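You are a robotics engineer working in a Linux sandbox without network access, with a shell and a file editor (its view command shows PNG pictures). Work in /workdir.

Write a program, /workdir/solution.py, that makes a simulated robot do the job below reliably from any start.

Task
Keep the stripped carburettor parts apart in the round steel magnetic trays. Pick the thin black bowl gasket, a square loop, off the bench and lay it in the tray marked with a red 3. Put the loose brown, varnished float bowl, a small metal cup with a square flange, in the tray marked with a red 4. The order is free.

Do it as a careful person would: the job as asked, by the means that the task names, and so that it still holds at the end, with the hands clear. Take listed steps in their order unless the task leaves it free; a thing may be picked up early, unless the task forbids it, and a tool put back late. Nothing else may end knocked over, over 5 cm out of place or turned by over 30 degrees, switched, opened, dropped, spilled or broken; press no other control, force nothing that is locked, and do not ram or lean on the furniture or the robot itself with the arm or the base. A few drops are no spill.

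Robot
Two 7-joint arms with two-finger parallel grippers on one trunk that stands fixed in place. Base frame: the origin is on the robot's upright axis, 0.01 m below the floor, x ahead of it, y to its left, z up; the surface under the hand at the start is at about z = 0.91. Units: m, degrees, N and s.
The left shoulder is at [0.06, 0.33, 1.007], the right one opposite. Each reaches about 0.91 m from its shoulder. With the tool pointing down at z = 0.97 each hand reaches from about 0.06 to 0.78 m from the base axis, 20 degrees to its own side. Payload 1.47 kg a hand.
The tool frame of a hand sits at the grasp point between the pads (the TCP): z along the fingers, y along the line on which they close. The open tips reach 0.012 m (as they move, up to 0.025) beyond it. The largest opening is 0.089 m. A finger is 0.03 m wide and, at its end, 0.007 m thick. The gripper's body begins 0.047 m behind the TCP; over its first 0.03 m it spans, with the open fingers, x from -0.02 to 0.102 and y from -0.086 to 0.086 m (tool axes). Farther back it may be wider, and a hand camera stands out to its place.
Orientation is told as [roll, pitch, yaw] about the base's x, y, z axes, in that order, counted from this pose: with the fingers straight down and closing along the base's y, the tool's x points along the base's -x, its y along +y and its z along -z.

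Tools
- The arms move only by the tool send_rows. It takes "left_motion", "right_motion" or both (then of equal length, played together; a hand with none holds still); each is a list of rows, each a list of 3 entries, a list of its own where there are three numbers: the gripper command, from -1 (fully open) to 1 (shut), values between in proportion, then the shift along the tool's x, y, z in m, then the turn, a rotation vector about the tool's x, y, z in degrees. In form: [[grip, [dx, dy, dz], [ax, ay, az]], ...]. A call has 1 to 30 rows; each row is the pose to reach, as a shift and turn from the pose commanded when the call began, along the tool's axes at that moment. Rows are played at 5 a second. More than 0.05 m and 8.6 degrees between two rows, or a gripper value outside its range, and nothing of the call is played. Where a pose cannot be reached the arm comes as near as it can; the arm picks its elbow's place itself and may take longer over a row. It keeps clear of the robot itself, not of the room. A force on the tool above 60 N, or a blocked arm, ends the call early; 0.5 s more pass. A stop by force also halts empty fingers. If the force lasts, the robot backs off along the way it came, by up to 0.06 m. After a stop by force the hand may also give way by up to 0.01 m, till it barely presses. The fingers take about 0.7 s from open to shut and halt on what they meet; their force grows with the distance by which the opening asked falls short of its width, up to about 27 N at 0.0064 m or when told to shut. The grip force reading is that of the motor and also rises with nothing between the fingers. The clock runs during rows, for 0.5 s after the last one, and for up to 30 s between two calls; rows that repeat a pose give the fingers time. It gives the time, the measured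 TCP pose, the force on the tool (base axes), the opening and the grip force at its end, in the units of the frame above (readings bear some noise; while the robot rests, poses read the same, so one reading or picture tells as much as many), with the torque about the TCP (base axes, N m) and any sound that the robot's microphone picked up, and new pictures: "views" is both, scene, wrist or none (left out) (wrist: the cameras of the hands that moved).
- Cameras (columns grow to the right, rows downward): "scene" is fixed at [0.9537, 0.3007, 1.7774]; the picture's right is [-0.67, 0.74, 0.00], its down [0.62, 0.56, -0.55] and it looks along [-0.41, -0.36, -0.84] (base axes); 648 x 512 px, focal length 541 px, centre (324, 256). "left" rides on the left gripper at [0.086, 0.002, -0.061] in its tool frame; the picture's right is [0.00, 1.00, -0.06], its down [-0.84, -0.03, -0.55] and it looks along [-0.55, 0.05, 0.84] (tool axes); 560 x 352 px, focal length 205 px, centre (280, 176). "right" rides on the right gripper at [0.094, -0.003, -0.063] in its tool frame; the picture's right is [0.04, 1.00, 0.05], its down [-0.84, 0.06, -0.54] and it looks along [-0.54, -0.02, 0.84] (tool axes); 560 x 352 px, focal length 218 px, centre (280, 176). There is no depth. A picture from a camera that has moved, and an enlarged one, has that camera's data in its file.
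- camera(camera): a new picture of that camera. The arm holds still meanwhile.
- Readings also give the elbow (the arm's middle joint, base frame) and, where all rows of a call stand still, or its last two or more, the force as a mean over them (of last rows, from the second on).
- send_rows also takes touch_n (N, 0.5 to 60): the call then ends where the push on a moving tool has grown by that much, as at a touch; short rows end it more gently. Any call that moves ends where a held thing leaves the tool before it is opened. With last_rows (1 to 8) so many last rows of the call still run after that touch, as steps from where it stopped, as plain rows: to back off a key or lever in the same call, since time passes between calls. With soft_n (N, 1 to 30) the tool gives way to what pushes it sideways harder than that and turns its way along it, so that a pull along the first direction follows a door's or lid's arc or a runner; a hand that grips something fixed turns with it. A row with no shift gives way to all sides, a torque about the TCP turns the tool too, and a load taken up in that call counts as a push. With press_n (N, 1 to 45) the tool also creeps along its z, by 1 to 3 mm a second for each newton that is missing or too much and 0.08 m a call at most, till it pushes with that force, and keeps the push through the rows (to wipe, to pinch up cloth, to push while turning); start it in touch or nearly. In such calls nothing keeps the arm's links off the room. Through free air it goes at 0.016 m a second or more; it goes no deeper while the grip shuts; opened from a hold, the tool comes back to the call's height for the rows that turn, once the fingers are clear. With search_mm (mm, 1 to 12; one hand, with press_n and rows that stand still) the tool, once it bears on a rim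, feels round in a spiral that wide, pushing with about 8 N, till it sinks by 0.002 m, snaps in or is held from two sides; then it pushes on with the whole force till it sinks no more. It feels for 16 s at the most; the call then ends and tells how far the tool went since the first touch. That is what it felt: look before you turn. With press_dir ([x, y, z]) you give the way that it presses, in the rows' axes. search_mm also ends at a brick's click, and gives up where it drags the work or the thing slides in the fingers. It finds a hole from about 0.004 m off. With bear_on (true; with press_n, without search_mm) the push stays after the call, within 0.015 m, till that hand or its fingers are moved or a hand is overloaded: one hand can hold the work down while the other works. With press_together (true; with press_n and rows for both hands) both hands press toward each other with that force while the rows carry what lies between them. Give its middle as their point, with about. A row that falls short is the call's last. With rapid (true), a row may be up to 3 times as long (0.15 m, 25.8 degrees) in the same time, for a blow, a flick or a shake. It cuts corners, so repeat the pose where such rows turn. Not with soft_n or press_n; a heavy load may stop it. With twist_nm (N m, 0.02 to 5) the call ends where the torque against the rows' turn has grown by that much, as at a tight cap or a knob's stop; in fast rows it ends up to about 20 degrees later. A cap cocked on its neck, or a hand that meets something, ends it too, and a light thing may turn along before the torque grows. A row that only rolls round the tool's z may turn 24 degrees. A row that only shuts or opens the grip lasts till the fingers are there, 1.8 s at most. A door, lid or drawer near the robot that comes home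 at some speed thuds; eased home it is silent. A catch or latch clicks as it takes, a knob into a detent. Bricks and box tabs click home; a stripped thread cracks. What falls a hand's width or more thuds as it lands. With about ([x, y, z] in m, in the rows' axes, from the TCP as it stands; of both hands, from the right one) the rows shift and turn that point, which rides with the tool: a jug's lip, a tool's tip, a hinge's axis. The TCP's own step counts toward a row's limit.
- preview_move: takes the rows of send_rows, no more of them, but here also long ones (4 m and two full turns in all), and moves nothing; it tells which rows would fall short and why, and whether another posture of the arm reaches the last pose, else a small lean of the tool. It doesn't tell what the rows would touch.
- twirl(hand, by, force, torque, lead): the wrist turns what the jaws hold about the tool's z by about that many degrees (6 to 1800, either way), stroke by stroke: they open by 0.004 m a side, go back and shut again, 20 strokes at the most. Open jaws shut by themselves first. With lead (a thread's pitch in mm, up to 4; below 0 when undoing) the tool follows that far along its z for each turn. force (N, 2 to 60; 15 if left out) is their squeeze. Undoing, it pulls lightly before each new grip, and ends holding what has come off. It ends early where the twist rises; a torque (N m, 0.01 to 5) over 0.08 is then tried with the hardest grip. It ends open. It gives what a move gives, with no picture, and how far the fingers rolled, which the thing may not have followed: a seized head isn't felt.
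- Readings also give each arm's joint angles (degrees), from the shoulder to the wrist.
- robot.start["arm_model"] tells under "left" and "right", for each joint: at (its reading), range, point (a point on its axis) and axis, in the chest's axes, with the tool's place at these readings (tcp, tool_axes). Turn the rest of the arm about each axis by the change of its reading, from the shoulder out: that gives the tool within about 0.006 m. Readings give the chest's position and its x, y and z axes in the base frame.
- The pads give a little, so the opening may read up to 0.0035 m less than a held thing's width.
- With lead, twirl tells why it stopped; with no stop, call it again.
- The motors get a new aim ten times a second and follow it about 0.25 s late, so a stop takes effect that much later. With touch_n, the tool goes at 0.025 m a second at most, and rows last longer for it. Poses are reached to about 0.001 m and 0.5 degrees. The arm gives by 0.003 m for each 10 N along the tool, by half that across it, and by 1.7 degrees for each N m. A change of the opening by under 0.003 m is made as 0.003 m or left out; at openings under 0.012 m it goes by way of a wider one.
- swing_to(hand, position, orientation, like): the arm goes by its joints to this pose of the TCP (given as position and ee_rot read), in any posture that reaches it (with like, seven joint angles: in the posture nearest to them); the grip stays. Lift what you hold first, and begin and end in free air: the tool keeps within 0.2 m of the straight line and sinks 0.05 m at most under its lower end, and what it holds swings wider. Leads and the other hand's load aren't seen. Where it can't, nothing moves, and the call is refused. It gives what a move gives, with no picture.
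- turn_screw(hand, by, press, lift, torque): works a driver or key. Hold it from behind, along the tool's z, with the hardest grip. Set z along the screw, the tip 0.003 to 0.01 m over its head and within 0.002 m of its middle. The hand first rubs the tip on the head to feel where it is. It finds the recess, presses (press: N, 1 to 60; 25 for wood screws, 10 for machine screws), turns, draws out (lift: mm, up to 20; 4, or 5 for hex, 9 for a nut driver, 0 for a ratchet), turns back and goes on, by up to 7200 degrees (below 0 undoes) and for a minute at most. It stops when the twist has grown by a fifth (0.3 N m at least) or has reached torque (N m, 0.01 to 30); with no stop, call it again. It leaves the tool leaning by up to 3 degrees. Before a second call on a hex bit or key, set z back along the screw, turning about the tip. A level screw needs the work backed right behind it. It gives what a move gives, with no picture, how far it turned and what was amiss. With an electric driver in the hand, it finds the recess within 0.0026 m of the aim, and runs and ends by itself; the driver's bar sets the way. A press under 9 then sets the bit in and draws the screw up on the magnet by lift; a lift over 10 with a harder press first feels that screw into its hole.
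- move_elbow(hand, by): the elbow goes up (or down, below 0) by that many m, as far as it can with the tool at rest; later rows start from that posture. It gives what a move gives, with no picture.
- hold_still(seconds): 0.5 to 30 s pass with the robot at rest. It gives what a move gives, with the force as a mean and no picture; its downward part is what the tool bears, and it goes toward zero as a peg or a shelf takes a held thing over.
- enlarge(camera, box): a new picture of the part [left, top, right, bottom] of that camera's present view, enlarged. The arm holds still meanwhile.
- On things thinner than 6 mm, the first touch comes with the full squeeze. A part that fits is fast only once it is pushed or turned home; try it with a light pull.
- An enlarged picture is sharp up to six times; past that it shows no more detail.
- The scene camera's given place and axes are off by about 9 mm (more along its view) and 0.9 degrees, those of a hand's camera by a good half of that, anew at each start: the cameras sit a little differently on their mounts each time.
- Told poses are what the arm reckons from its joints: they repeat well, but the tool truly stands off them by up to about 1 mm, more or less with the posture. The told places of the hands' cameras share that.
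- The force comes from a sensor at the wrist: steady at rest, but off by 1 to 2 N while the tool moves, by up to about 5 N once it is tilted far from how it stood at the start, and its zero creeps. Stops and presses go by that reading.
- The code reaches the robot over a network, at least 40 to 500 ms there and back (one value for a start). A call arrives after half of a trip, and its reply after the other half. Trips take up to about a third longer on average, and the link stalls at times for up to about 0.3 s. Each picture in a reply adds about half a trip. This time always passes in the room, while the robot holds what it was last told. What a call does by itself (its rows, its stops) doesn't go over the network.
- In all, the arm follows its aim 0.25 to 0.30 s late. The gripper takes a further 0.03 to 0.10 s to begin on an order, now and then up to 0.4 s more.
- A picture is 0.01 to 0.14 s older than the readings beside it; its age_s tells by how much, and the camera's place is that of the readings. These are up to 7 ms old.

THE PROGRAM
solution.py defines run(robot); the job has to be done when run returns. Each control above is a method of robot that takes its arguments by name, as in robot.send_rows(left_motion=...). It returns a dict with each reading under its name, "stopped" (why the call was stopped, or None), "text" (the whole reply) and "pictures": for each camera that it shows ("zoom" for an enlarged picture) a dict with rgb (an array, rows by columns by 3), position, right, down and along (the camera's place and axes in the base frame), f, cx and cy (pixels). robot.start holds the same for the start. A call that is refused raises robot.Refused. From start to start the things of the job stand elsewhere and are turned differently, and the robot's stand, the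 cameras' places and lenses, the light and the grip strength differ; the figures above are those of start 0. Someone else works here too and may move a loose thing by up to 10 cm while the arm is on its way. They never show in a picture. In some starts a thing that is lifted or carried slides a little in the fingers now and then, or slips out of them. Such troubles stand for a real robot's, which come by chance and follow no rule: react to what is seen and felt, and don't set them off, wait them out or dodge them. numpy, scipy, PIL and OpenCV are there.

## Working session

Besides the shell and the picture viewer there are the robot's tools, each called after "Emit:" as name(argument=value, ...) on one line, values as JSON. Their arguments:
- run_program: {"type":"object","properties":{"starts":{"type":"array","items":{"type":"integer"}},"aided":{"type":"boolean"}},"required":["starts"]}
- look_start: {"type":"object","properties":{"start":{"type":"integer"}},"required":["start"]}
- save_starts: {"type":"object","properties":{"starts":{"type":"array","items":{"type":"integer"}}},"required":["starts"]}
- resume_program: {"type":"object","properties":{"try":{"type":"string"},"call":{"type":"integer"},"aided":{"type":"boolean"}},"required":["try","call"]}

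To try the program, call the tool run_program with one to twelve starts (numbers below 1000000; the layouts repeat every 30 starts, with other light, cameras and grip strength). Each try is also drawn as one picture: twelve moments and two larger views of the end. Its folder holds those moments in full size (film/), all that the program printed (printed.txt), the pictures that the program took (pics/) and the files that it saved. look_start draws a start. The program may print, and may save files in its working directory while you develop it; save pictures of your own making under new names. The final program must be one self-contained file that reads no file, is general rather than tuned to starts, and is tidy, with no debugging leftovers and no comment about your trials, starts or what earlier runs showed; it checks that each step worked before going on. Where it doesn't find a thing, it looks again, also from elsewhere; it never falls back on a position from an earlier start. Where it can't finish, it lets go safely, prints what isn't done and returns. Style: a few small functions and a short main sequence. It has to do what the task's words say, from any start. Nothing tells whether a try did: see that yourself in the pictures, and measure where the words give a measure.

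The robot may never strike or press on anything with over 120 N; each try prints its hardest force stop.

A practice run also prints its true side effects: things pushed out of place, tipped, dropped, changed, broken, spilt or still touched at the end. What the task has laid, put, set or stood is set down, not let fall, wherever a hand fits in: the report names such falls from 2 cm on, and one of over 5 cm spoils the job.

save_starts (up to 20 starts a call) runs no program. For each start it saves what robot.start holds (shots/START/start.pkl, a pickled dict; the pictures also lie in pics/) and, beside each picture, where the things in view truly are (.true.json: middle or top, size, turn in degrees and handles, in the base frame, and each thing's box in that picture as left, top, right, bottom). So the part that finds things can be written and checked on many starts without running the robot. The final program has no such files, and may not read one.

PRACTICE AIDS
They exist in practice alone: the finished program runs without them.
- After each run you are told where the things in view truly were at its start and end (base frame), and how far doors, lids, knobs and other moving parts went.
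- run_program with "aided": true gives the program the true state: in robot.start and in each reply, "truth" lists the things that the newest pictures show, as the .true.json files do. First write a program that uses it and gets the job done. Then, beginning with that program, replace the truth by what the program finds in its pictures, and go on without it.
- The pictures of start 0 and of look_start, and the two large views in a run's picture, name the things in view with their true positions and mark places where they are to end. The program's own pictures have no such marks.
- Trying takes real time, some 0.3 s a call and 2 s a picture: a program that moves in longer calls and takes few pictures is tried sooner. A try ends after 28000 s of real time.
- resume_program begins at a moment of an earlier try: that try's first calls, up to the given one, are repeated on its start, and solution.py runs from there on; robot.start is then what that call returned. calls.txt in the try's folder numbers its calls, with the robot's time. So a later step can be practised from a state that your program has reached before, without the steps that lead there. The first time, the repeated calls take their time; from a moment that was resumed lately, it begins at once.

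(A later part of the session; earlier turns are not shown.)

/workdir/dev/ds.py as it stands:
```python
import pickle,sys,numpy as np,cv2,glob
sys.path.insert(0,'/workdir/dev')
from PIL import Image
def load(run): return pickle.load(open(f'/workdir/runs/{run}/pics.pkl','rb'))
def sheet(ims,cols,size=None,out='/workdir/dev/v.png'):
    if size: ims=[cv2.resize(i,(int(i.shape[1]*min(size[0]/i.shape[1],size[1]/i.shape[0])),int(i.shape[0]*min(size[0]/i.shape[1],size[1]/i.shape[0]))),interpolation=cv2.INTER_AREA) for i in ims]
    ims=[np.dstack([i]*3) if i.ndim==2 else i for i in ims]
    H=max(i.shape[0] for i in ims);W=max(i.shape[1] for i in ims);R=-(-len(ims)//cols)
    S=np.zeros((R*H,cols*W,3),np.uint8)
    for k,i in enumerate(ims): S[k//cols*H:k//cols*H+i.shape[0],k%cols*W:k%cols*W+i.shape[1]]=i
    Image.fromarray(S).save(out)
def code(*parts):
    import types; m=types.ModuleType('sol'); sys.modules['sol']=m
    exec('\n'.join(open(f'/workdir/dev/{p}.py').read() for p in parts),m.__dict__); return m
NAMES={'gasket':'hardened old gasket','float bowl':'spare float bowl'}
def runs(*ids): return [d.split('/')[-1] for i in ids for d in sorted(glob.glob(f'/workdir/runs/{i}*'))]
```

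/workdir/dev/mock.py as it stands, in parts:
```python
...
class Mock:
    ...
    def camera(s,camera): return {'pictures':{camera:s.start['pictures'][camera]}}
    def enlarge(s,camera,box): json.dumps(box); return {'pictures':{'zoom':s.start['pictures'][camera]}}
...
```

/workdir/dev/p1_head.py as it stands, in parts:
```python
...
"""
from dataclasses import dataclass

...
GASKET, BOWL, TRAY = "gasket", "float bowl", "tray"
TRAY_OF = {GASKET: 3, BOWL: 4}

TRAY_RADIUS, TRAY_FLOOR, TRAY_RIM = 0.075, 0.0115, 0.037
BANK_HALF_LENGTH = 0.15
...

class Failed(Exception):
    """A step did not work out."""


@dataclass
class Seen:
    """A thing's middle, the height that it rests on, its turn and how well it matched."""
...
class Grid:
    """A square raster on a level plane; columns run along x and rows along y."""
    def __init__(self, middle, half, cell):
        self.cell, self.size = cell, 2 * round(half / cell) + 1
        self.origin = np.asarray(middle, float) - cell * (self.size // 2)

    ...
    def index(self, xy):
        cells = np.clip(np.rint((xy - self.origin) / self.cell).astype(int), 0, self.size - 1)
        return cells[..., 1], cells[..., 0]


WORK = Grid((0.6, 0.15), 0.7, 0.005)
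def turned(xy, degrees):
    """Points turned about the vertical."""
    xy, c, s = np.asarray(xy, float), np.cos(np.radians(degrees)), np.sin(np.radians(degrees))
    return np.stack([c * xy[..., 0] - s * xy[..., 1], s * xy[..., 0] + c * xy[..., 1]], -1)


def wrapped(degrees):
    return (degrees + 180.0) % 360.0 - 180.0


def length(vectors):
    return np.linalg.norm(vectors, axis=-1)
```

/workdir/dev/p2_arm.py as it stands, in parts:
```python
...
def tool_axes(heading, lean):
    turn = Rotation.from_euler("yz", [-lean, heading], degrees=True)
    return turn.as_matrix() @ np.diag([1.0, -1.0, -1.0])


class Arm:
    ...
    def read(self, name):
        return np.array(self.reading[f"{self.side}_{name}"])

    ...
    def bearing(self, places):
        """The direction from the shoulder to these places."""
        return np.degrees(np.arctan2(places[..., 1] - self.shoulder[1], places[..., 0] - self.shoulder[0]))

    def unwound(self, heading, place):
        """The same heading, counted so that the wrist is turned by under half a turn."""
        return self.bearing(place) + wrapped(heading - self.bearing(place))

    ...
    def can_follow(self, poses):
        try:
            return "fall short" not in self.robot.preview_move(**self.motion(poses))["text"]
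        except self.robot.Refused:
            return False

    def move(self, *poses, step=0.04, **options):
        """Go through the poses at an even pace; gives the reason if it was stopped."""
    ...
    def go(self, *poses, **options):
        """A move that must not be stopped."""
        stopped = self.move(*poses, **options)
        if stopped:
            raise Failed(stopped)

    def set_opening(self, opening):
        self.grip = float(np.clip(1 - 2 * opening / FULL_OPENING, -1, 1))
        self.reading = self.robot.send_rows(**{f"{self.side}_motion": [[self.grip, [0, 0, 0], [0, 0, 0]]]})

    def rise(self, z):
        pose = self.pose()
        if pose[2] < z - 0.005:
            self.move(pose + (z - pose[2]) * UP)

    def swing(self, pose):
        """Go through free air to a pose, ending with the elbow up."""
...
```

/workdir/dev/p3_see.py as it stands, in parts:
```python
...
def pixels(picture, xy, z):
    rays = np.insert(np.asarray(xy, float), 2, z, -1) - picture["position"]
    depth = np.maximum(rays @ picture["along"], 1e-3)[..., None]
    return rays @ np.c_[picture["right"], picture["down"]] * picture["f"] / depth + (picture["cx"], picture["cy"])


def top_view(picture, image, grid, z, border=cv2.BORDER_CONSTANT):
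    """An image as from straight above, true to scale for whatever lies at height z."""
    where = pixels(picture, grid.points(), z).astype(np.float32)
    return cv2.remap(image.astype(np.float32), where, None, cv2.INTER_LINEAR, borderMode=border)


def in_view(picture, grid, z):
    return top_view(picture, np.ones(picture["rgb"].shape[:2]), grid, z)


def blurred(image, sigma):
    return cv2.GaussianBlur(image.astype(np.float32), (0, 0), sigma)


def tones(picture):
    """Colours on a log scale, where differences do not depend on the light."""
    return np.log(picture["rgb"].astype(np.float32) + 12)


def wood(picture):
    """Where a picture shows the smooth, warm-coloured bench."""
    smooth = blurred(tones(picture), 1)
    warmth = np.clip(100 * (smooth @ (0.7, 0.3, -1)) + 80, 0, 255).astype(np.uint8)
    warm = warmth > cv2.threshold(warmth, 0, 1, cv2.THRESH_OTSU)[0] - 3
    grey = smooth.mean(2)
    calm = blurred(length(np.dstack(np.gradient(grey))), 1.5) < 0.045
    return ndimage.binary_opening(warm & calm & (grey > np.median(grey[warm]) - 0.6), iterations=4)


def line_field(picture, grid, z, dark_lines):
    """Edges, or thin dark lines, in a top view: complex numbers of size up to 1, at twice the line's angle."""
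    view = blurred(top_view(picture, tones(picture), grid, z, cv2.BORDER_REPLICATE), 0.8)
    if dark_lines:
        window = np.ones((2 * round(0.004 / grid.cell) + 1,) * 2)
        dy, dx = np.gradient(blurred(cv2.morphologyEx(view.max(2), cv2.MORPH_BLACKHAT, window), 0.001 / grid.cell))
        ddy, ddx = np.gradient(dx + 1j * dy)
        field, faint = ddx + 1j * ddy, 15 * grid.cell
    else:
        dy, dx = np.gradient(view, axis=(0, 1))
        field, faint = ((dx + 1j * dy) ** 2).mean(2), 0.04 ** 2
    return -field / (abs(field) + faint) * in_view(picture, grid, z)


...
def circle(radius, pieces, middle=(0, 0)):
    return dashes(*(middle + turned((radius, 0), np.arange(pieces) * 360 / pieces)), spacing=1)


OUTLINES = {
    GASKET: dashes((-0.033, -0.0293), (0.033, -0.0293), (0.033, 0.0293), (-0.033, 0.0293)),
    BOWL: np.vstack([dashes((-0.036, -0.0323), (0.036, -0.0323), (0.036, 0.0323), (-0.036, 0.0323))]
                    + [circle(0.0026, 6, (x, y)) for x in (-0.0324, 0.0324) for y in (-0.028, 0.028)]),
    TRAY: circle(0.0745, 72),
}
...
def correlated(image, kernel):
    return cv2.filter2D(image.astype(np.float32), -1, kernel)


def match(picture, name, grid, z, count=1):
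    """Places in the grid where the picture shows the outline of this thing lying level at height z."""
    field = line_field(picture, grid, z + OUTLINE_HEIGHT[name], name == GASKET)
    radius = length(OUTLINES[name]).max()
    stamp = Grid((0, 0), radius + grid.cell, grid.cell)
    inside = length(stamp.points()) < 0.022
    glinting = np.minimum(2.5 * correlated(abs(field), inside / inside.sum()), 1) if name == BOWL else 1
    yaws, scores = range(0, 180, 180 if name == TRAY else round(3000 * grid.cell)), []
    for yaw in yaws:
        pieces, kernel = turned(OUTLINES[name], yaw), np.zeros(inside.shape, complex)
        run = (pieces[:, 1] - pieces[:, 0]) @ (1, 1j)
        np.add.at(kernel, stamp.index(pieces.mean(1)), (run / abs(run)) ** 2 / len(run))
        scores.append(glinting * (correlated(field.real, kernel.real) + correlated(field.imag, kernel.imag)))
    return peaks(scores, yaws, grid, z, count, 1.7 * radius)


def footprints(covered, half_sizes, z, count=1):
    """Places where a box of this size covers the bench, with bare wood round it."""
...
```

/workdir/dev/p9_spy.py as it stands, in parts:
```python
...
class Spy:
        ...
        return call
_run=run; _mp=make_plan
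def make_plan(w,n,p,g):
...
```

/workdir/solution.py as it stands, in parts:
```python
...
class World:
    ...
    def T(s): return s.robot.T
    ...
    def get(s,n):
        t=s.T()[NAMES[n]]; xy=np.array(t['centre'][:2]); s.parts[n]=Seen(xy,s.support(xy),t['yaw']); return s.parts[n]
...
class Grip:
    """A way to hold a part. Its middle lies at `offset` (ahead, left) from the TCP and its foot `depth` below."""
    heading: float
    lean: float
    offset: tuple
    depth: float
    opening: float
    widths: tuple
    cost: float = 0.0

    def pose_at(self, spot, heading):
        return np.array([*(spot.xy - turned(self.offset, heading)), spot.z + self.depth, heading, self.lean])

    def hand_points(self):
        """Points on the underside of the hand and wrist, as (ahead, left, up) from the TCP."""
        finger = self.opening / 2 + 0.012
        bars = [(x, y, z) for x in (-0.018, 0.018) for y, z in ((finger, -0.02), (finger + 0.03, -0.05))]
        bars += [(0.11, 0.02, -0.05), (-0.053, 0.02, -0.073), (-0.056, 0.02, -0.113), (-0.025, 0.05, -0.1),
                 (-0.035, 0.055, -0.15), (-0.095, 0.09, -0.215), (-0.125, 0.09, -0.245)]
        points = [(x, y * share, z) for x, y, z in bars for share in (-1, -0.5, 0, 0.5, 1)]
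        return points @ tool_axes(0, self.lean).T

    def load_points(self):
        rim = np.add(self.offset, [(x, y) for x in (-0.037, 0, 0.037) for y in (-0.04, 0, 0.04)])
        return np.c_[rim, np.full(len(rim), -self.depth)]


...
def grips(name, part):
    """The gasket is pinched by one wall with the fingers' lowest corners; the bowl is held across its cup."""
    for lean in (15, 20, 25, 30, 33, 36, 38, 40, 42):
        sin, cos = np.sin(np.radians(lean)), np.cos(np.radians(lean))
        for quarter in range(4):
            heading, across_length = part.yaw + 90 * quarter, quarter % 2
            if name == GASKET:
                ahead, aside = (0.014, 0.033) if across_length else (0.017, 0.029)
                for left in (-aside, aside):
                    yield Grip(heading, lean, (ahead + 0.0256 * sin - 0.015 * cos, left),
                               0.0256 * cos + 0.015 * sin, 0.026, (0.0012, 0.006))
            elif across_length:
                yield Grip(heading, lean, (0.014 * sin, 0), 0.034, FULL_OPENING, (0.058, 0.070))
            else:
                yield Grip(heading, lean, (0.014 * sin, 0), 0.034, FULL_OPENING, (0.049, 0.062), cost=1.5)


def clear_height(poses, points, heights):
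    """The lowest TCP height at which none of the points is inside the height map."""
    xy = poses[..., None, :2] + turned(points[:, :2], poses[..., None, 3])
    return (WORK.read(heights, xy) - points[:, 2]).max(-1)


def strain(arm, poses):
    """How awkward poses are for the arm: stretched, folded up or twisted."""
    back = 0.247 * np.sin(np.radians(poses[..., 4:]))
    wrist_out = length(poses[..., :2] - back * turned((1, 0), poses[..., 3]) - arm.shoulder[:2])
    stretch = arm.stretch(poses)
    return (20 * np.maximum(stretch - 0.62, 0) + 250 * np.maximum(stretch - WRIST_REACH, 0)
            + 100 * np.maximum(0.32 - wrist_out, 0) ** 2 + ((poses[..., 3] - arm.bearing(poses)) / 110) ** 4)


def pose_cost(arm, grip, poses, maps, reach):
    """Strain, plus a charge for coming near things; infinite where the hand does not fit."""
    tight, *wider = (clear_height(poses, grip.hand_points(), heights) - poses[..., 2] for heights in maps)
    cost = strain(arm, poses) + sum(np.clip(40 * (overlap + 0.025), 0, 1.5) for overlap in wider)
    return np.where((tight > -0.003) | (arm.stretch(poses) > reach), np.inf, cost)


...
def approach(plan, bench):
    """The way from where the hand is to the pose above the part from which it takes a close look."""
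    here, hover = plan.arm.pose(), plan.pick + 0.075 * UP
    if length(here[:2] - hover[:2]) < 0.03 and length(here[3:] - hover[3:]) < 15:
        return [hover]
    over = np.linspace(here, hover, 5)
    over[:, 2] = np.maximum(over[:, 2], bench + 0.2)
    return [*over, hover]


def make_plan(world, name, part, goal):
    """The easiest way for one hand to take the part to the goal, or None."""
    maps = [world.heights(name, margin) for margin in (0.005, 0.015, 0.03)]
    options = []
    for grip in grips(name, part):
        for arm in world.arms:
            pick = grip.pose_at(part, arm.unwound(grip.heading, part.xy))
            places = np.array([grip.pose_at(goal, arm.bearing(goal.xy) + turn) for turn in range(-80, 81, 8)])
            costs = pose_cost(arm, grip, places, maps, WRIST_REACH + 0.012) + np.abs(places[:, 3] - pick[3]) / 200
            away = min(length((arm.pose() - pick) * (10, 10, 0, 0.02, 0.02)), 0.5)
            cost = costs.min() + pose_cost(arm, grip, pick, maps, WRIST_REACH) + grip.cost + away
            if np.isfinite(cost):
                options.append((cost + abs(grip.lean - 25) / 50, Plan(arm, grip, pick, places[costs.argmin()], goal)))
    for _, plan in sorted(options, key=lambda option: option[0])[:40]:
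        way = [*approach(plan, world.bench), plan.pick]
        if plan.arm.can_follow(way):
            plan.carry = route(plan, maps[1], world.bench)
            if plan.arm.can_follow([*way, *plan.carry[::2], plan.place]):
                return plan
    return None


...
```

```bash
cd /workdir/dev && cat > t8.py <<'E'
from ds import *
S=code('p1_head','p3_see')
ims=[]
for r in runs('018'):
    for p in load(r):
        if p['tag']=='hover float bowl':
            t=p['T'][NAMES[S.BOWL]]; xy=np.array(t['centre'][:2]); p=p['pic']
            s=max((S.match(p,S.BOWL,S.Grid(xy,.1,.001),z)[0] for z in np.arange(.885,.926,.005)),key=lambda s:s.score)
            G=S.Grid(s.xy,.055,.0004); v=S.top_view(p,p['rgb'],G,s.z+.003).astype(np.uint8)
            for q in S.turned(S.OUTLINES[S.BOWL],s.yaw).mean(1)+s.xy: i,j=G.index(q); cv2.circle(v,(int(j),int(i)),1,(0,255,0),-1)
            v=cv2.warpAffine(v,cv2.getRotationMatrix2D((G.size//2,)*2,t['yaw'],1),(G.size,)*2)
            cv2.putText(v,f"{r[-3:]} {s.score:.2f} {1000*(s.z-t['centre'][2]+.029):.0f}",(2,14),0,.5,(255,255,255),1); ims.append(v)
sheet(ims,6)
E
python t8.py
```

```text
(no output)
```

View /workdir/dev/v.png

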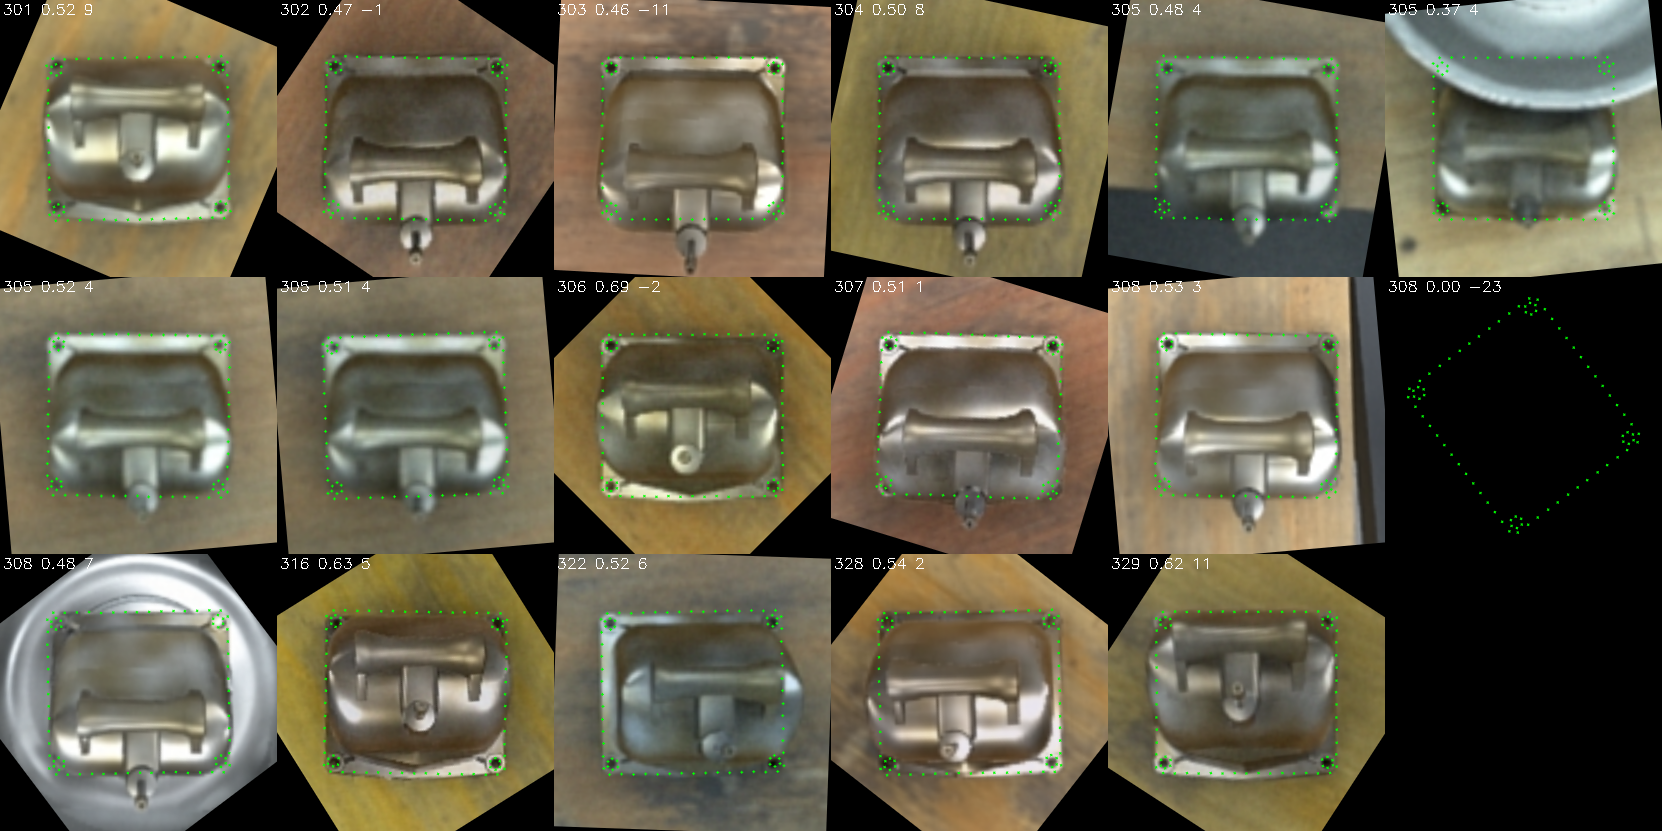

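```bash
cd /workdir/dev && cp p4_plan.py old_p4.py && cp p5_act.py old_p5.py && python - <<'E'
s=open('p3_see.py').read()
a=s.index('def wood'); b=s.index('def line_field')
s=s[:a]+'''def roughness(picture):
    """From 0 where a picture is smooth to 1 where it is full of edges."""
    slope = length(np.dstack(np.gradient(blurred(tones(picture).mean(2), 1))))
    return np.minimum(blurred(slope, 1.5) / 0.06, 1)


def wood(picture):
    """Where a picture shows the smooth, warm-coloured bench."""
    smooth = blurred(tones(picture), 1)
    grey, warmth = smooth.mean(2), np.clip(100 * (smooth @ (0.7, 0.3, -1)) + 80, 0, 255).astype(np.uint8)
    warm = warmth > cv2.threshold(warmth, 0, 1, cv2.THRESH_OTSU)[0] - 3
    light = grey > np.median(grey[warm]) - 0.6
    return ndimage.binary_opening(warm & light & (roughness(picture) < 0.75), iterations=4)


def bench_maps(pictures, z):
    """Where no picture sees bare wood through height z, and how rough what stands there looks."""
    covered = 1 - np.max([top_view(picture, wood(picture), WORK, z) for picture in pictures], 0)
    rough = sum(top_view(picture, roughness(picture), WORK, z) for picture in pictures)
    return covered, covered * rough / (0.5 + sum(in_view(picture, WORK, z) for picture in pictures))


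'''+s[b:]
s=s.replace('''    glinting = np.minimum(2.5 * correlated(abs(field), inside / inside.sum()), 1) if name == BOWL else 1
''','''    filled = correlated(abs(field), inside / inside.sum())
    weight = np.clip({GASKET: 1.5 - 2.5 * filled, BOWL: 2.5 * filled, TRAY: 1}[name], 0, 1)
''').replace('glinting *','weight *')
open('p3_see.py','w').write(s)
E
cat > t1.py <<'E'
from ds import *
import time
S=code('p1_head','p3_see')
G=S.Grid((.55,.15),.55,.002)
for r in runs('018'):
    A=load(r); P=[p for p in A if p['tag'] in('near','far','survey','hover gasket','after gasket') and p['cam']!='scene']; T0=[p for p in A if p['tag']=='survey'][-1]['T']; t0=time.time(); o=[]
    for i,p in enumerate(P):
        xy=np.array((T0 if i<6 else p['T'])[NAMES['gasket']]['centre'][:2])
        c=S.match(p['pic'],'gasket',G,.9,3); k=[s for s in c if S.length(s.xy-xy)<.035]
        f=max(s.score for s in c if S.length(s.xy-xy)>=.035)
        o.append((p['tag'][0] if i>5 else '')+(f'{100*k[0].score:2.0f}' if k else '--')+f'/{100*f:2.0f}')
    print(r[-3:],*o,round(time.time()-t0))
E
python t1.py
```

```text
301 54/23 46/24 --/23 --/22 55/27 42/25 h49/17 a45/21 6
302 58/20 61/20 --/29 --/26 66/36 61/26 h56/20 a40/28 h47/23 a63/29 7
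303 54/21 52/22 --/23 --/28 56/28 52/27 h52/17 a62/23 6
304 51/32 54/23 --/24 --/21 --/29 37/22 h56/22 a45/27 6
305 --/21 44/21 --/23 41/24 42/27 39/25 h46/26 a36/26 6
306 45/24 58/21 --/23 --/29 46/22 60/25 h46/23 a54/21 6
307 44/25 51/33 --/34 --/37 40/26 51/38 h43/18 a44/21 6
308 34/19 53/21 --/23 --/22 30/24 25/23 h52/23 a58/21 6
316 52/19 --/25 --/24 --/25 53/25 --/24 h59/24 a64/22 h63/27 a41/28 h38/21 a39/28 h40/21 9
322 60/20 60/17 --/22 --/27 58/30 61/23 h64/24 a62/20 h58/23 a61/18 h59/19 a46/23 8
328 46/22 55/21 --/25 --/24 47/25 57/26 h46/21 a57/25 6
329 58/19 51/19 --/24 --/23 61/29 50/26 h59/19 a50/29 6
```

```bash
cd /workdir/dev && cat > p3_world.py <<'E'
# ---------------------------------------------------------------- the bench

class World:
    """What has been seen and felt of the bench and the things on it."""

    def __init__(self, robot):
        self.robot, self.arms = robot, [Arm(robot, "left"), Arm(robot, "right")]
        self.bench, self.doubt = BENCH_HEIGHT, BENCH_DOUBT
        self.trays, self.parts, self.missed = {}, {}, []
        self.bank = self.covered = None

    def park(self, but=None):
        for arm in self.arms:
            rest = np.array(LOOKOUTS[arm.side][-1])
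            if arm is not but and length((arm.pose() - rest) * POSE_METRES) > 0.02:
                arm.rise(self.bench + 0.21)
                arm.swing(rest)

    def picture(self, arm):
        return self.robot.camera(camera=arm.side)["pictures"][arm.side]

    def survey(self, shift=(0, 0, 0, 0, 0)):
        """Look over the whole bench with both hands' cameras; a shift gives other points of view."""
        pictures, rims = [], []
        for arm in self.arms:
            self.park()
            for lookout in LOOKOUTS[arm.side]:
                arm.move(np.add(lookout, shift))
                pictures.append(self.picture(arm))
                rims += self.read_trays(arm, pictures[-1])
        self.park()
        for tray in self.trays.values():
            tray.xy = np.median([rim.xy for rim in rims if length(rim.xy - tray.xy) < MAY_MOVE] or [tray.xy], 0)
        self.bank = footprints(bench_maps(pictures, self.bench + 0.04)[1], BANK_HALF_SIZES, self.bench)[0]
        self.covered, rough = bench_maps(pictures, self.bench + 0.01)
        self.parts = {GASKET: self.find_gasket(pictures), BOWL: self.find_bowl(pictures, rough)}

    def read_trays(self, arm, picture):
        """The trays in a picture; new ones are enlarged to read their numbers."""
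        rims = [rim for rim in match(picture, TRAY, Grid(WORK.middle, 0.7, 0.003), self.bench, 5) if rim.score > 0.7]
        for rim in rims:
            if all(length(rim.xy - tray.xy) > MAY_MOVE for tray in self.trays.values()):
                floor = pixels(picture, circle(0.05, 12, rim.xy)[:, 0], rim.z + TRAY_FLOOR)
                box = np.clip([floor.min(0), floor.max(0)], 0, picture["rgb"].shape[1::-1]).astype(int)
                zoom = self.robot.enlarge(camera=arm.side, box=box.ravel().tolist())["pictures"]["zoom"]
                likeness, digit = read_digit(zoom, rim)
                if likeness > 0.85:
                    self.trays[digit] = replace(rim)
        return rims

    def find_gasket(self, pictures):
        guesses = [match(picture, GASKET, Grid(WORK.middle, 0.55, 0.002), self.bench)[0] for picture in pictures]
        found = [self.examine(picture, GASKET, guess.xy, 0.03) for picture, guess in zip(pictures, guesses)]
        return best_of(found, GOOD_MATCH[GASKET])

    def find_bowl(self, pictures, rough):
        """The bowl is a glinting lump with a square flange, by itself on the bench or in a tray."""
        loose = rough * (self.heights(BOWL, 0.01) <= self.bench + 0.02)
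        lumps = footprints(loose, (0.035, 0.035), self.bench, 6)
        lumps += [Seen(tray.xy, tray.z, score=2 * rough[length(WORK.points() - tray.xy) < 0.03].mean() - 1)
                  for tray in self.trays.values()]
        found = []
        for lump in lumps:
            if min(length(lump.xy - arm.shoulder[:2]) for arm in self.arms) < 0.9:
                views = [match(picture, BOWL, Grid(lump.xy, 0.075, 0.0015), self.support(lump.xy))[0]
                         for picture in pictures]
                found.append(replace(best_of(views), score=lump.score + sum(sorted(v.score for v in views)[-2:])))
        return best_of(found, 1.2)

    def examine(self, picture, name, xy, radius):
        """The best match within a radius of a place, trying heights a little off the expected one."""
        z = self.bench if name == TRAY else self.support(xy)
        grid = Grid(xy, radius + length(OUTLINES[name]).max(), 0.0015 if name == TRAY else 0.001)
        found = [seen for off in np.linspace(-0.015, 0.015, 7) for seen in match(picture, name, grid, z + off, 3)]
        return best_of([seen for seen in found if length(seen.xy - xy) < radius], GOOD_MATCH[name])

    def look(self, arm, name, xy):
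        """A close look for a thing that was last seen at this place."""
        seen = self.examine(self.picture(arm), name, xy, MAY_MOVE)
        if seen is None:
            raise Failed(f"the {name} is not where it was")
        return seen

    def tray_under(self, xy):
        return next((tray for tray in self.trays.values() if length(tray.xy - xy) < TRAY_RADIUS - 0.005), None)

    def support(self, xy):
        return self.bench + (TRAY_FLOOR if self.tray_under(xy) else 0)

    def in_tray(self, name):
        part, tray = self.parts[name], self.trays.get(TRAY_OF[name])
        return bool(part and tray) and length(part.xy - tray.xy) < 0.03

    def felt(self, surprise):
        """The first touch that comes about where the bench should be settles its height."""
        if self.doubt == BENCH_DOUBT and abs(surprise) < BENCH_DOUBT:
            self.bench, self.doubt = self.bench + surprise, 0.004

    def heights(self, name, margin):
        """A map of how high the things other than this part stand, grown sideways by a margin."""
        points = WORK.points()
        along, across = np.moveaxis(abs(turned(points - self.bank.xy, -self.bank.yaw)) - margin, -1, 0)
        heights = np.interp(across, *BANK_PROFILE) * (along < BANK_HALF_SIZES[0])
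        discs = [(tray.xy, TRAY_RADIUS, TRAY_RIM) for tray in self.trays.values()]
        if name != BOWL and self.parts[BOWL]:
            discs.append((self.parts[BOWL].xy, PART_RADIUS, BOWL_HEIGHT + TRAY_FLOOR))
        for xy, radius, height in discs:
            heights = np.maximum(heights, height * (length(points - xy) < radius + margin))
        return self.bench + heights

    def free_spot(self):
        """A place on bare bench that both hands reach."""
        points = WORK.points()
        unfit = 10 * blurred(self.covered, 0.05 / WORK.cell) + length(points - (0.45, 0))
        return points.reshape(-1, 2)[unfit.argmin()]


E
python - <<'E'
import re
s=open('p1_head.py').read()
s=s.replace('import dataclass','import dataclass, replace')
a=s.index('TRAY_RADIUS,'); b=s.index('class Failed')
s=s[:a]+'''BENCH_HEIGHT, BENCH_DOUBT = 0.9, 0.014
TRAY_RADIUS, TRAY_FLOOR, TRAY_RIM = 0.075, 0.0115, 0.037
BANK_HALF_SIZES = (0.155, 0.062)
BANK_PROFILE = ((0.03, 0.045, 0.066, 0.085, 0.086), (0.128, 0.122, 0.085, 0.03, 0.0))  # half widths, heights
PART_RADIUS, BOWL_HEIGHT = 0.047, 0.058
CARRY_HEIGHT = {GASKET: 0.058, BOWL: 0.068}
GOOD_MATCH = {GASKET: 0.38, BOWL: 0.36, TRAY: 0.48}
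MAY_MOVE = 0.115

FULL_OPENING = 0.0888
WRIST_REACH = 0.645
TOOL_DOWN = np.diag([-1.0, 1.0, -1.0])
UP = np.array([0.0, 0.0, 1.0, 0.0, 0.0])
POSE_METRES = np.array([1.0, 1.0, 1.0, 0.002, 0.002])
LOOKOUTS = {  # a hand rests at the last of its lookouts
    "left": [(0.38, 0.2, 1.2, -30, 15), (0.62, 0.42, 1.2, 0, 50), (0.42, 0.36, 1.2, -25, 45)],
    "right": [(0.38, -0.2, 1.2, 30, 15), (0.6, -0.1, 1.2, 15, 50), (0.42, -0.36, 1.2, 25, 45)],
}
LOOKOUT_SHIFTS = [(0, 0, 0, 0, 0), (0.04, 0.08, 0, 15, -6), (0.02, -0.08, 0, -15, 4)]


'''+s[b:]
s=s.replace('''        self.cell, self.size = cell, 2 * round(half / cell) + 1
''','''        self.middle, self.cell, self.size = middle, cell, 2 * round(half / cell) + 1
''')
s=s.replace('@dataclass\nclass Seen','@dataclass(eq=False)\nclass Seen')
s+='''def best_of(found, least=-np.inf):
    return max((seen for seen in found if seen and seen.score > least), key=lambda seen: seen.score, default=None)


'''
open('p1_head.py','w').write(s)
E
cat > p4_plan.py <<'E'
# ---------------------------------------------------------------- planning

@dataclass
class Grip:
    """A way to hold a part. Its middle lies at `offset` (ahead, left) from the TCP and its foot `depth` below."""
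    heading: float
    lean: float
    offset: tuple
    depth: float
    opening: float
    widths: tuple
    cost: float = 0.0

    def pose_at(self, world, xy, heading):
        return np.array([*(xy - turned(self.offset, heading)), world.support(xy) + self.depth, heading, self.lean])

    def hand_points(self):
        """Points on the underside of the hand and wrist, as (ahead, left, up) from the TCP."""
        finger = self.opening / 2 + 0.012
        bars = [(x, y, z) for x in (-0.018, 0.018) for y, z in ((finger, -0.02), (finger + 0.03, -0.05))]
        bars += [(0.11, 0.02, -0.05), (-0.053, 0.02, -0.073), (-0.056, 0.02, -0.113), (-0.025, 0.05, -0.1),
                 (-0.035, 0.055, -0.15), (-0.095, 0.09, -0.215), (-0.125, 0.09, -0.245)]
        points = [(x, y * share, z) for x, y, z in bars for share in (-1, -0.5, 0, 0.5, 1)]
        return points @ tool_axes(0, self.lean).T

    def load_points(self):
        rim = np.add(self.offset, [(x, y) for x in (-0.037, 0, 0.037) for y in (-0.04, 0, 0.04)])
        return np.c_[rim, np.full(len(rim), -self.depth)]


@dataclass
class Plan:
    arm: Arm
    grip: Grip
    pick: np.ndarray
    place: np.ndarray
    goal: np.ndarray
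    carry: np.ndarray = None


def grips(name, yaw, doubt):
    """The gasket is pinched by one wall with the fingers' lowest corners; the bowl is held across its cup."""
    for lean in (15, 20, 25, 30, 33, 36, 38, 40, 42):
        sin, cos = np.sin(np.radians(lean)), np.cos(np.radians(lean))
        for quarter in range(4):
            heading, across_length = yaw + 90 * quarter, quarter % 2
            if name == GASKET:
                ahead, aside = (0.014, 0.033) if across_length else (0.017, 0.029)
                for left in (-aside, aside):
                    yield Grip(heading, lean, (ahead + 0.0256 * sin - 0.015 * cos, left),
                               0.0256 * cos + 0.015 * sin, 0.026, (0.0012, 0.006))
            else:
                yield Grip(heading, lean, (0.014 * sin, 0), 0.028 + doubt, FULL_OPENING, (0.049, 0.070),
                           cost=0 if across_length else 1.5)


def beneath(poses, points, raster):
    """A map's values under each of the points, for a hand in each of the poses."""
    return raster[WORK.index(poses[..., None, :2] + turned(points[:, :2], poses[..., None, 3]))]


def clear_height(poses, points, heights):
    """The lowest TCP height at which none of the points is inside the height map."""
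    return (beneath(poses, points, heights) - points[:, 2]).max(-1)


def strain(arm, poses):
    """How awkward poses are for the arm: stretched, folded up or twisted."""
    back = 0.247 * np.sin(np.radians(poses[..., 4:]))
    wrist_out = length(poses[..., :2] - back * turned((1, 0), poses[..., 3]) - arm.shoulder[:2])
    stretch = arm.stretch(poses)
    return (20 * np.maximum(stretch - 0.62, 0) + 250 * np.maximum(stretch - WRIST_REACH, 0)
            + 100 * np.maximum(0.32 - wrist_out, 0) ** 2 + ((poses[..., 3] - arm.bearing(poses)) / 110) ** 4)


def pose_cost(arm, grip, poses, maps, reach):
    """Strain, plus a charge for coming near things; infinite where the hand does not fit."""
    tight, *wider = (clear_height(poses, grip.hand_points(), heights) - poses[..., 2] for heights in maps)
    cost = strain(arm, poses) + sum(np.clip(40 * (overlap + 0.025), 0, 1.5) for overlap in wider)
    return np.where((tight > -0.003) | (arm.stretch(poses) > reach), np.inf, cost)


def landing_cost(world, part, pick):
    """A charge for bringing the fingertips down by a tray's wall, or where they have missed before."""
    inside = world.tray_under(part.xy)
    room = (0.05 - length(pick[:2] - inside.xy) if inside
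            else min(length(pick[:2] - tray.xy) for tray in world.trays.values()) - TRAY_RADIUS - 0.013)
    misses = sum(length((pick - missed)[:4] * POSE_METRES[:4]) < 0.03 for missed in world.missed)
    return np.interp(room, (0, 0.02), (2, 0), left=np.inf) + misses


def way_out(world, part):
    """The level shift that draws a part on the bench out from under the trays' rims."""
    gaps = [part.xy - tray.xy for tray in world.trays.values() if not world.tray_under(part.xy)]
    shifts = [gap * max((TRAY_RADIUS + PART_RADIUS) / length(gap) - 1, 0) for gap in gaps]
    return np.r_[sum(shifts, np.zeros(2)), 0, 0, 0]


def route(world, name, plan, start):
    """A smooth way to the place that keeps the part low and over bare bench, where a slip does least harm."""
    t = np.linspace(0, 1, 37)[:, None]
    blend = np.hstack([(1 - t) ** 3, 3 * t * (1 - t) ** 2, 3 * t ** 2 * (1 - t), t ** 3])
    heights, level = world.heights(name, 0.02), world.bench + plan.grip.depth + CARRY_HEIGHT[name]
    others = world.covered * (length(WORK.points() - world.parts[name].xy) > PART_RADIUS)
    clutter, load = blurred(np.maximum(others, heights > world.bench), 0.02 / WORK.cell), plan.grip.load_points()
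    points = np.vstack([plan.grip.hand_points(), load])
    best, random = np.linspace(start, plan.place, 4), np.random.default_rng(0)
    for spread in (1, 0.5, 0.25, 0.1):
        controls = np.repeat(best[None], 300, 0)
        controls[1:, 1:3] += spread * random.normal(size=(299, 2, 5)) * (0.2, 0.25, 0, 30, 0)
        ways = blend @ controls
        ways[..., 2] = ndimage.grey_dilation(np.maximum(clear_height(ways, points, heights) + 0.02, level),
                                             structure=[[-0.02, -0.01, 0, 0, 0, -0.01, -0.02]], mode="nearest")
        risk = 1.5 + 30 * (ways[..., 2] - level) + 6 * beneath(ways, load, clutter).mean(-1)
        steps = length(np.gradient(ways * POSE_METRES, axis=1))
        winner = np.argmin((steps * risk).sum(1) + strain(plan.arm, ways).mean(1))
        best = controls[winner]
    return ways[winner]


def approach(plan, bench):
    """The way from where the hand is to the pose above the part from which it takes a close look."""
    here, hover = plan.arm.pose(), plan.pick + 0.075 * UP
    if length(here[:2] - hover[:2]) < 0.03 and length(here[3:] - hover[3:]) < 15:
        return [hover]
    over = np.linspace(here, hover, 5)
    over[:, 2] = np.maximum(over[:, 2], bench + 0.2)
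    return [*over, hover]


def make_plan(world, name, goal):
    """The easiest way for one hand to take the part to the goal, or None."""
    part, maps = world.parts[name], [world.heights(name, margin) for margin in (0.005, 0.015, 0.03)]
    options = []
    for grip, arm in product(grips(name, part.yaw, world.doubt), world.arms):
        pick = grip.pose_at(world, part.xy, arm.unwound(grip.heading, part.xy))
        places = np.array([grip.pose_at(world, goal, arm.bearing(goal) + turn) for turn in range(-80, 81, 8)])
        costs = pose_cost(arm, grip, places, maps, WRIST_REACH + 0.012) + abs(places[:, 3] - pick[3]) / 200
        cost = (costs.min() + pose_cost(arm, grip, pick, maps, WRIST_REACH) + landing_cost(world, part, pick)
                + grip.cost + abs(grip.lean - 25) / 50 + min(10 * length((arm.pose() - pick) * (POSE_METRES - UP)), 0.5))
        if np.isfinite(cost):
            options.append((cost, Plan(arm, grip, pick, places[costs.argmin()], goal)))
    for _, plan in sorted(options, key=lambda option: option[0])[:40]:
        way = [*approach(plan, world.bench), plan.pick]
        if plan.arm.can_follow(way):
            plan.carry = route(world, name, plan, plan.pick + way_out(world, part))
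            if plan.arm.can_follow([*way, *plan.carry[::2], plan.place]):
                return plan
    return None


E
sed -i 's/^from dataclasses import dataclass, replace/&\nfrom itertools import product/' p1_head.py
cat > p5_act.py <<'E'
# ---------------------------------------------------------------- handling

def line_up(world, name):
    """Bring a hand over the part, and plan anew until a close look shows it where the plan has it."""
    if world.parts[name] is None or TRAY_OF[name] not in world.trays:
        raise Failed("it or its tray was not found")
    for _ in range(5):
        plan = make_plan(world, name, world.trays[TRAY_OF[name]].xy) or make_plan(world, name, world.free_spot())
        if plan is None:
            raise Failed("no hand can get at it")
        world.park(but=plan.arm)
        plan.arm.go(*approach(plan, world.bench))
        planned = world.parts[name]
        part = world.parts[name] = world.look(plan.arm, name, planned.xy)
        turn = wrapped(2 * (part.yaw - planned.yaw)) / 2
        if length(part.xy - planned.xy) < 0.01 and abs(turn) < 7:
            plan.pick = plan.grip.pose_at(world, part.xy, plan.pick[3] + turn)
            return plan
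    raise Failed("it does not stay in one place")


def touch_down(arm, pose, doubt):
    """Sink until something bears the hand, and tell how far above the pose that was."""
    if not arm.move(pose + (doubt + 0.003) * UP, touch_n=4):
        for force in (2, 3.5):
            if not arm.move(pose - (doubt + 0.008) * UP, step=0.002, touch_n=force):
                raise Failed("nothing was felt under the hand")
            if arm.pose()[2] < pose[2] + doubt:
                break
    return arm.pose()[2] - pose[2]


def pick_up(world, name, plan):
    arm, grip = plan.arm, plan.grip
    world.missed.append(plan.pick)
    arm.set_opening(grip.opening)
    arm.go(plan.pick + 0.055 * UP)
    if name == GASKET:
        surprise = touch_down(arm, plan.pick, world.doubt)
        if surprise > world.doubt + 0.004:
            raise Failed("the fingers came down on something")
        world.felt(surprise)
        arm.go(arm.pose() - 0.0015 * UP)
    else:
        arm.go(plan.pick, touch_n=4)
    arm.set_opening(0)
    if not grip.widths[0] < arm.read("width") < grip.widths[1]:
        raise Failed("the fingers did not close on it properly")
    world.missed.clear()


def check_held(plan):
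    if plan.arm.read("width") < plan.grip.widths[0] / 2:
        raise Failed("it slipped out of the fingers")


def carry(plan):
    plan.arm.go(np.r_[plan.carry[0, :2], plan.arm.pose()[2] + 0.006, plan.pick[3:]], plan.carry[0], step=0.012)
    plan.arm.go(*plan.carry[1:], step=0.03)
    check_held(plan)


def set_down(world, plan):
    arm, goal, tray = plan.arm, plan.goal, world.tray_under(plan.goal)
    if tray:
        goal = tray.xy = world.look(arm, TRAY, goal).xy
    place = plan.grip.pose_at(world, goal, plan.place[3])
    arm.go(np.r_[place[:2], arm.pose()[2:]], place + 0.035 * UP, step=0.015)
    touch_down(arm, place, world.doubt)
    check_held(plan)
    let_go(arm)


def let_go(arm):
    """Open just enough to free the part, and open wide only above it."""
    arm.set_opening(arm.read("width") + 0.013)
    arm.move(arm.pose() + 0.075 * UP, step=0.015)
    arm.set_opening(FULL_OPENING)


def back_off(world, arm):
    """After a failed step: set down whatever is still held and get the open hand clear."""
    if arm.grip > 0.9 and arm.read("width") > 0.001:
        pose = arm.pose()
        if pose[2] > world.support(pose[:2]) + 0.036:
            arm.move(pose + (world.bench - pose[2]) * UP, touch_n=2.5)
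    if arm.grip > -1:
        let_go(arm)
    arm.rise(world.bench + 0.12)


def transfer(world, name):
    """One attempt to pick a part up and set it down; tells whether every step went well."""
    try:
        plan = line_up(world, name)
        pick_up(world, name, plan)
        carry(plan)
        set_down(world, plan)
        return True
    except (Failed, world.robot.Refused) as reason:
        print(f"{name}: {reason}")
        for arm in world.arms:
            back_off(world, arm)
        return False


def stow(world, name):
    """Move a part until it has been set down, not dropped, and is seen lying in its tray."""
    for shift in LOOKOUT_SHIFTS * 2:
        laid = transfer(world, name)
        world.survey(shift)
        if laid and world.in_tray(name):
            return


def run(robot):
    world = World(robot)
    world.survey()
    for name in (GASKET, BOWL) * 2:
        if not world.in_tray(name):
            stow(world, name)
    for name, number in TRAY_OF.items():
        print(f"The {name} lies in tray {number}." if world.in_tray(name)
              else f"Not done: the {name} is not in tray {number}.")


E
python - <<'E'
s=open('p9_spy.py').read()
a=s.index('_run=run;')
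s=s[:a]+'''_run=run; _mp=make_plan; _sv=World.survey; _lk=World.look; _rd=read_digit; _bo=best_of
TN={GASKET:'hardened old gasket',BOWL:'spare float bowl',3:'magnetic tray 3',4:'magnetic tray 4','bank':'carburettor bank'}
def err(w,n,s):
    t=w.robot.T.get(TN.get(n))
    if s is None: return f'{n}:NONE!!'
    if not t: return f'{str(n)[:5]}:{s.score:.2f}'+('' if n in(1,2) else f'@{s.xy.round(3)}')
    e=1000*length(s.xy-t.get('centre',t.get('top'))[:2])
    return f"{str(n)[:5]}:{s.score:.2f},{e:.0f}mm"+('' if n in(3,4) else f",{wrapped(2*(s.yaw-t['yaw']))/2:.0f}d")+'!!'*int(e>22)
def best_of(found,least=-np.inf):
    if least>1: print('  # bowls',[(round(float(s.score),2),*s.xy.round(2).tolist()) for s in sorted(found,key=lambda s:-s.score)[:3]])
    return _bo(found,least)
def read_digit(p,t):
    r=_rd(p,t); print('  # digit',t.xy.round(2),round(float(t.score),2),r[1],round(float(r[0]),2)); return r
def survey(w,*a):
    w.robot.k=w.robot.__dict__.get('k',0)+1; w.robot.tag=f'survey{w.robot.k}'; t=time.process_time(); _sv(w,*a)
    print('SURVEY',*[err(w,n,s) for n,s in [*w.parts.items(),*sorted(w.trays.items()),('bank',w.bank)]],'z',round(w.bench,3),'cpu',round(time.process_time()-t))
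def look(w,arm,n,xy):
    w.robot.tag='look '+n; s=_lk(w,arm,n,xy)
    print('LOOK',err(w,n if n!=TRAY else min(w.trays,key=lambda k:length(w.trays[k].xy-xy)),s)); return s
World.survey=survey; World.look=look
def make_plan(w,n,g):
    t=time.process_time(); P=_mp(w,n,g); p=w.parts[n]
    print('PLAN',n,p.xy.round(3),round(float(p.yaw)),*( (P.arm.side,'lean',P.grip.lean,'head',round(P.pick[3]),round(P.place[3]),'gc',P.grip.cost,'goal',g.round(3),'str',P.arm.stretch(P.place).round(3),'maxlift',(P.carry[:,2].max()-P.pick[2]).round(3)) if P else ('NONE',)),'cpu',round(time.process_time()-t,1))
    return P
def run(robot):
    o=sys.stdout; sys.stdout=open('log.txt','w',buffering=1); s=Spy(robot)
    try: _run(s)
    except Exception: print(traceback.format_exc()); print('CRASH',file=o)
    finally: pickle.dump(s.pics,open('pics.pkl','wb')); sys.stdout=o
'''
open('p9_spy.py','w').write(s)
E
cat > build.sh <<'E'
# build.sh [final|extra.py]
cd /workdir/dev; P="p1_head.py p2_arm.py p3_see.py p3_world.py p4_plan.py p5_act.py"
if [ "$1" = final ]; then cat $P | python -c "import sys;print(sys.stdin.read().rstrip())" > ../solution.py; else cat $P p9_spy.py $@ > ../solution.py; fi
python -m py_compile ../solution.py && wc -l ../solution.py
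E
bash build.sh
```

```text
788 ../solution.py
```

Emit:
run_program(starts=[310,311], aided=true)

```text
start 310: the program ran to its end; ended at 296 s after 159 calls; force stops 0; side effects: none; picture: runs/019_start310/film.png
truly, at the start (base frame, m): hardened old gasket middle [0.381, 0.088, 0.908], turned -13.0 degrees; magnetic tray 3 top [0.873, 0.294, 0.919], turned -42.0 degrees; spare float bowl middle [0.767, -0.258, 0.936], turned 96.0 degrees; magnetic tray 4 top [0.871, 0.069, 0.919], turned 53.0 degrees; top cover middle [0.552, 0.295, 1.011], turned -41.0 degrees; float bowl middle [0.49, 0.223, 0.925], turned -41.0 degrees; choke lever middle [0.582, 0.172, 0.981], turned to -0.0 degrees (shut 0.0, open 72.0); top cover middle [0.609, 0.245, 1.011], turned -41.0 degrees; float bowl middle [0.547, 0.173, 0.925], turned -41.0 degrees; throttle lever middle [0.623, 0.2, 1.009], turned to -0.0 degrees (shut 0.0, open 55.0); carburettor bank middle [0.609, 0.187, 0.962], turned -41.0 degrees; top cover middle [0.666, 0.196, 1.011], turned -41.0 degrees; float bowl middle [0.603, 0.124, 0.925], turned -41.0 degrees; top cover middle [0.723, 0.147, 1.011], turned -41.0 degrees; float bowl middle [0.66, 0.074, 0.925], turned -41.0 degrees
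truly, at the end (base frame, m): hardened old gasket middle [0.866, 0.297, 0.921], turned -11.0 degrees; magnetic tray 3 top [0.873, 0.294, 0.919], turned -42.0 degrees; spare float bowl middle [0.87, 0.076, 0.948], turned 97.0 degrees; magnetic tray 4 top [0.87, 0.074, 0.919], turned 52.0 degrees; top cover middle [0.552, 0.295, 1.011], turned -41.0 degrees; top cover middle [0.609, 0.245, 1.011], turned -41.0 degrees; float bowl middle [0.49, 0.223, 0.925], turned -41.0 degrees; throttle lever middle [0.623, 0.2, 1.009], turned to -0.0 degrees (shut 0.0, open 55.0); choke lever middle [0.582, 0.172, 0.981], turned to -0.0 degrees (shut 0.0, open 72.0); carburettor bank middle [0.609, 0.187, 0.962], turned -41.0 degrees; top cover middle [0.666, 0.196, 1.011], turned -41.0 degrees; float bowl middle [0.547, 0.173, 0.925], turned -41.0 degrees; rag middle [0.368, 0.597, 0.926], its own corners [[0.272, 0.597, 0.91], [0.361, 0.486, 0.91], [0.454, 0.582, 0.912], [0.388, 0.691, 0.934]], 29% lying open; magnetic tray middle [0.641, 0.536, 0.926], turned -49.0 degrees; float bowl middle [0.603, 0.124, 0.925], turned -41.0 degrees; top cover middle [0.723, 0.147, 1.011], turned -41.0 degrees
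truly, parts that move: choke lever turns from 0 (shut) to 72 (open) degrees: -0 at the start, -0 to -0 on the way, -0 at the end; throttle lever turns from 0 (shut) to 55 (open) degrees: -0 at the start, -0 to -0 on the way, -0 at the end; first drain screw turns from 0 (shut) to 360 (open) degrees: 0 at the start, 0 to 0 on the way, 0 at the end; second drain screw turns from 0 (shut) to 360 (open) degrees: 0 at the start, 0 to 0 on the way, 0 at the end; third drain screw turns from 0 (shut) to 360 (open) degrees: 0 at the start, 0 to 0 on the way, 0 at the end; seal case lid turns from 0 (shut) to 140 (open) degrees: -0 at the start, -0 to -0 on the way, -0 at the end

start 311: the program ran to its end; ended at 287 s after 137 calls; force stops 0; side effects: none; picture: runs/019_start311/film.png
truly, at the start (base frame, m): hardened old gasket middle [0.297, 0.046, 0.906], turned 115.0 degrees; magnetic tray 3 top [0.864, -0.058, 0.917], turned -94.0 degrees; spare float bowl middle [0.329, -0.126, 0.934], turned 146.0 degrees; magnetic tray 4 top [0.667, -0.217, 0.917], turned 163.0 degrees; choke lever middle [0.566, 0.053, 0.979], turned to -0.0 degrees (shut 0.0, open 72.0); throttle lever middle [0.615, 0.044, 1.007], turned to -0.0 degrees (shut 0.0, open 55.0); float bowl middle [0.542, 0.078, 0.923], turned -86.0 degrees; float bowl middle [0.536, 0.153, 0.923], turned -86.0 degrees; carburettor bank middle [0.596, 0.045, 0.96], turned -86.0 degrees; top cover middle [0.637, 0.086, 1.009], turned -86.0 degrees; top cover middle [0.631, 0.161, 1.009], turned -86.0 degrees; float bowl middle [0.547, 0.003, 0.923], turned -86.0 degrees; top cover middle [0.643, 0.011, 1.009], turned -86.0 degrees; float bowl middle [0.553, -0.072, 0.923], turned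 -86.0 degrees; top cover middle [0.648, -0.064, 1.009], turned -86.0 degrees; steel washer middle [0.499, -0.284, 0.906], turned -123.0 degrees
truly, at the end (base frame, m): hardened old gasket middle [0.868, -0.062, 0.919], turned 120.0 degrees; magnetic tray 3 top [0.864, -0.058, 0.917], turned -94.0 degrees; spare float bowl middle [0.669, -0.219, 0.946], turned 148.0 degrees; magnetic tray 4 top [0.667, -0.217, 0.917], turned 163.0 degrees; steel washer middle [0.438, -0.389, 0.906], turned -82.0 degrees; steel washer middle [0.499, -0.284, 0.906], turned -123.0 degrees; steel washer middle [0.543, -0.378, 0.906], turned -42.0 degrees; jet spanner middle [0.517, -0.464, 0.907], turned 10.0 degrees; top cover middle [0.631, 0.161, 1.009], turned -86.0 degrees; float bowl middle [0.536, 0.153, 0.923], turned -86.0 degrees; top cover middle [0.637, 0.086, 1.009], turned -86.0 degrees; cross-head screwdriver middle [0.753, -0.376, 0.918], turned -180.0 degrees; magnetic tray middle [0.667, -0.217, 0.925], turned 163.0 degrees; brass brush middle [0.632, -0.534, 0.917], turned 18.0 degrees; choke lever middle [0.566, 0.053, 0.979], turned to -0.0 degrees (shut 0.0, open 72.0); float bowl middle [0.542, 0.078, 0.923], turned -86.0 degrees
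truly, parts that move: choke lever turns from 0 (shut) to 72 (open) degrees: -0 at the start, -0 to -0 on the way, -0 at the end; throttle lever turns from 0 (shut) to 55 (open) degrees: -0 at the start, -0 to -0 on the way, -0 at the end
```

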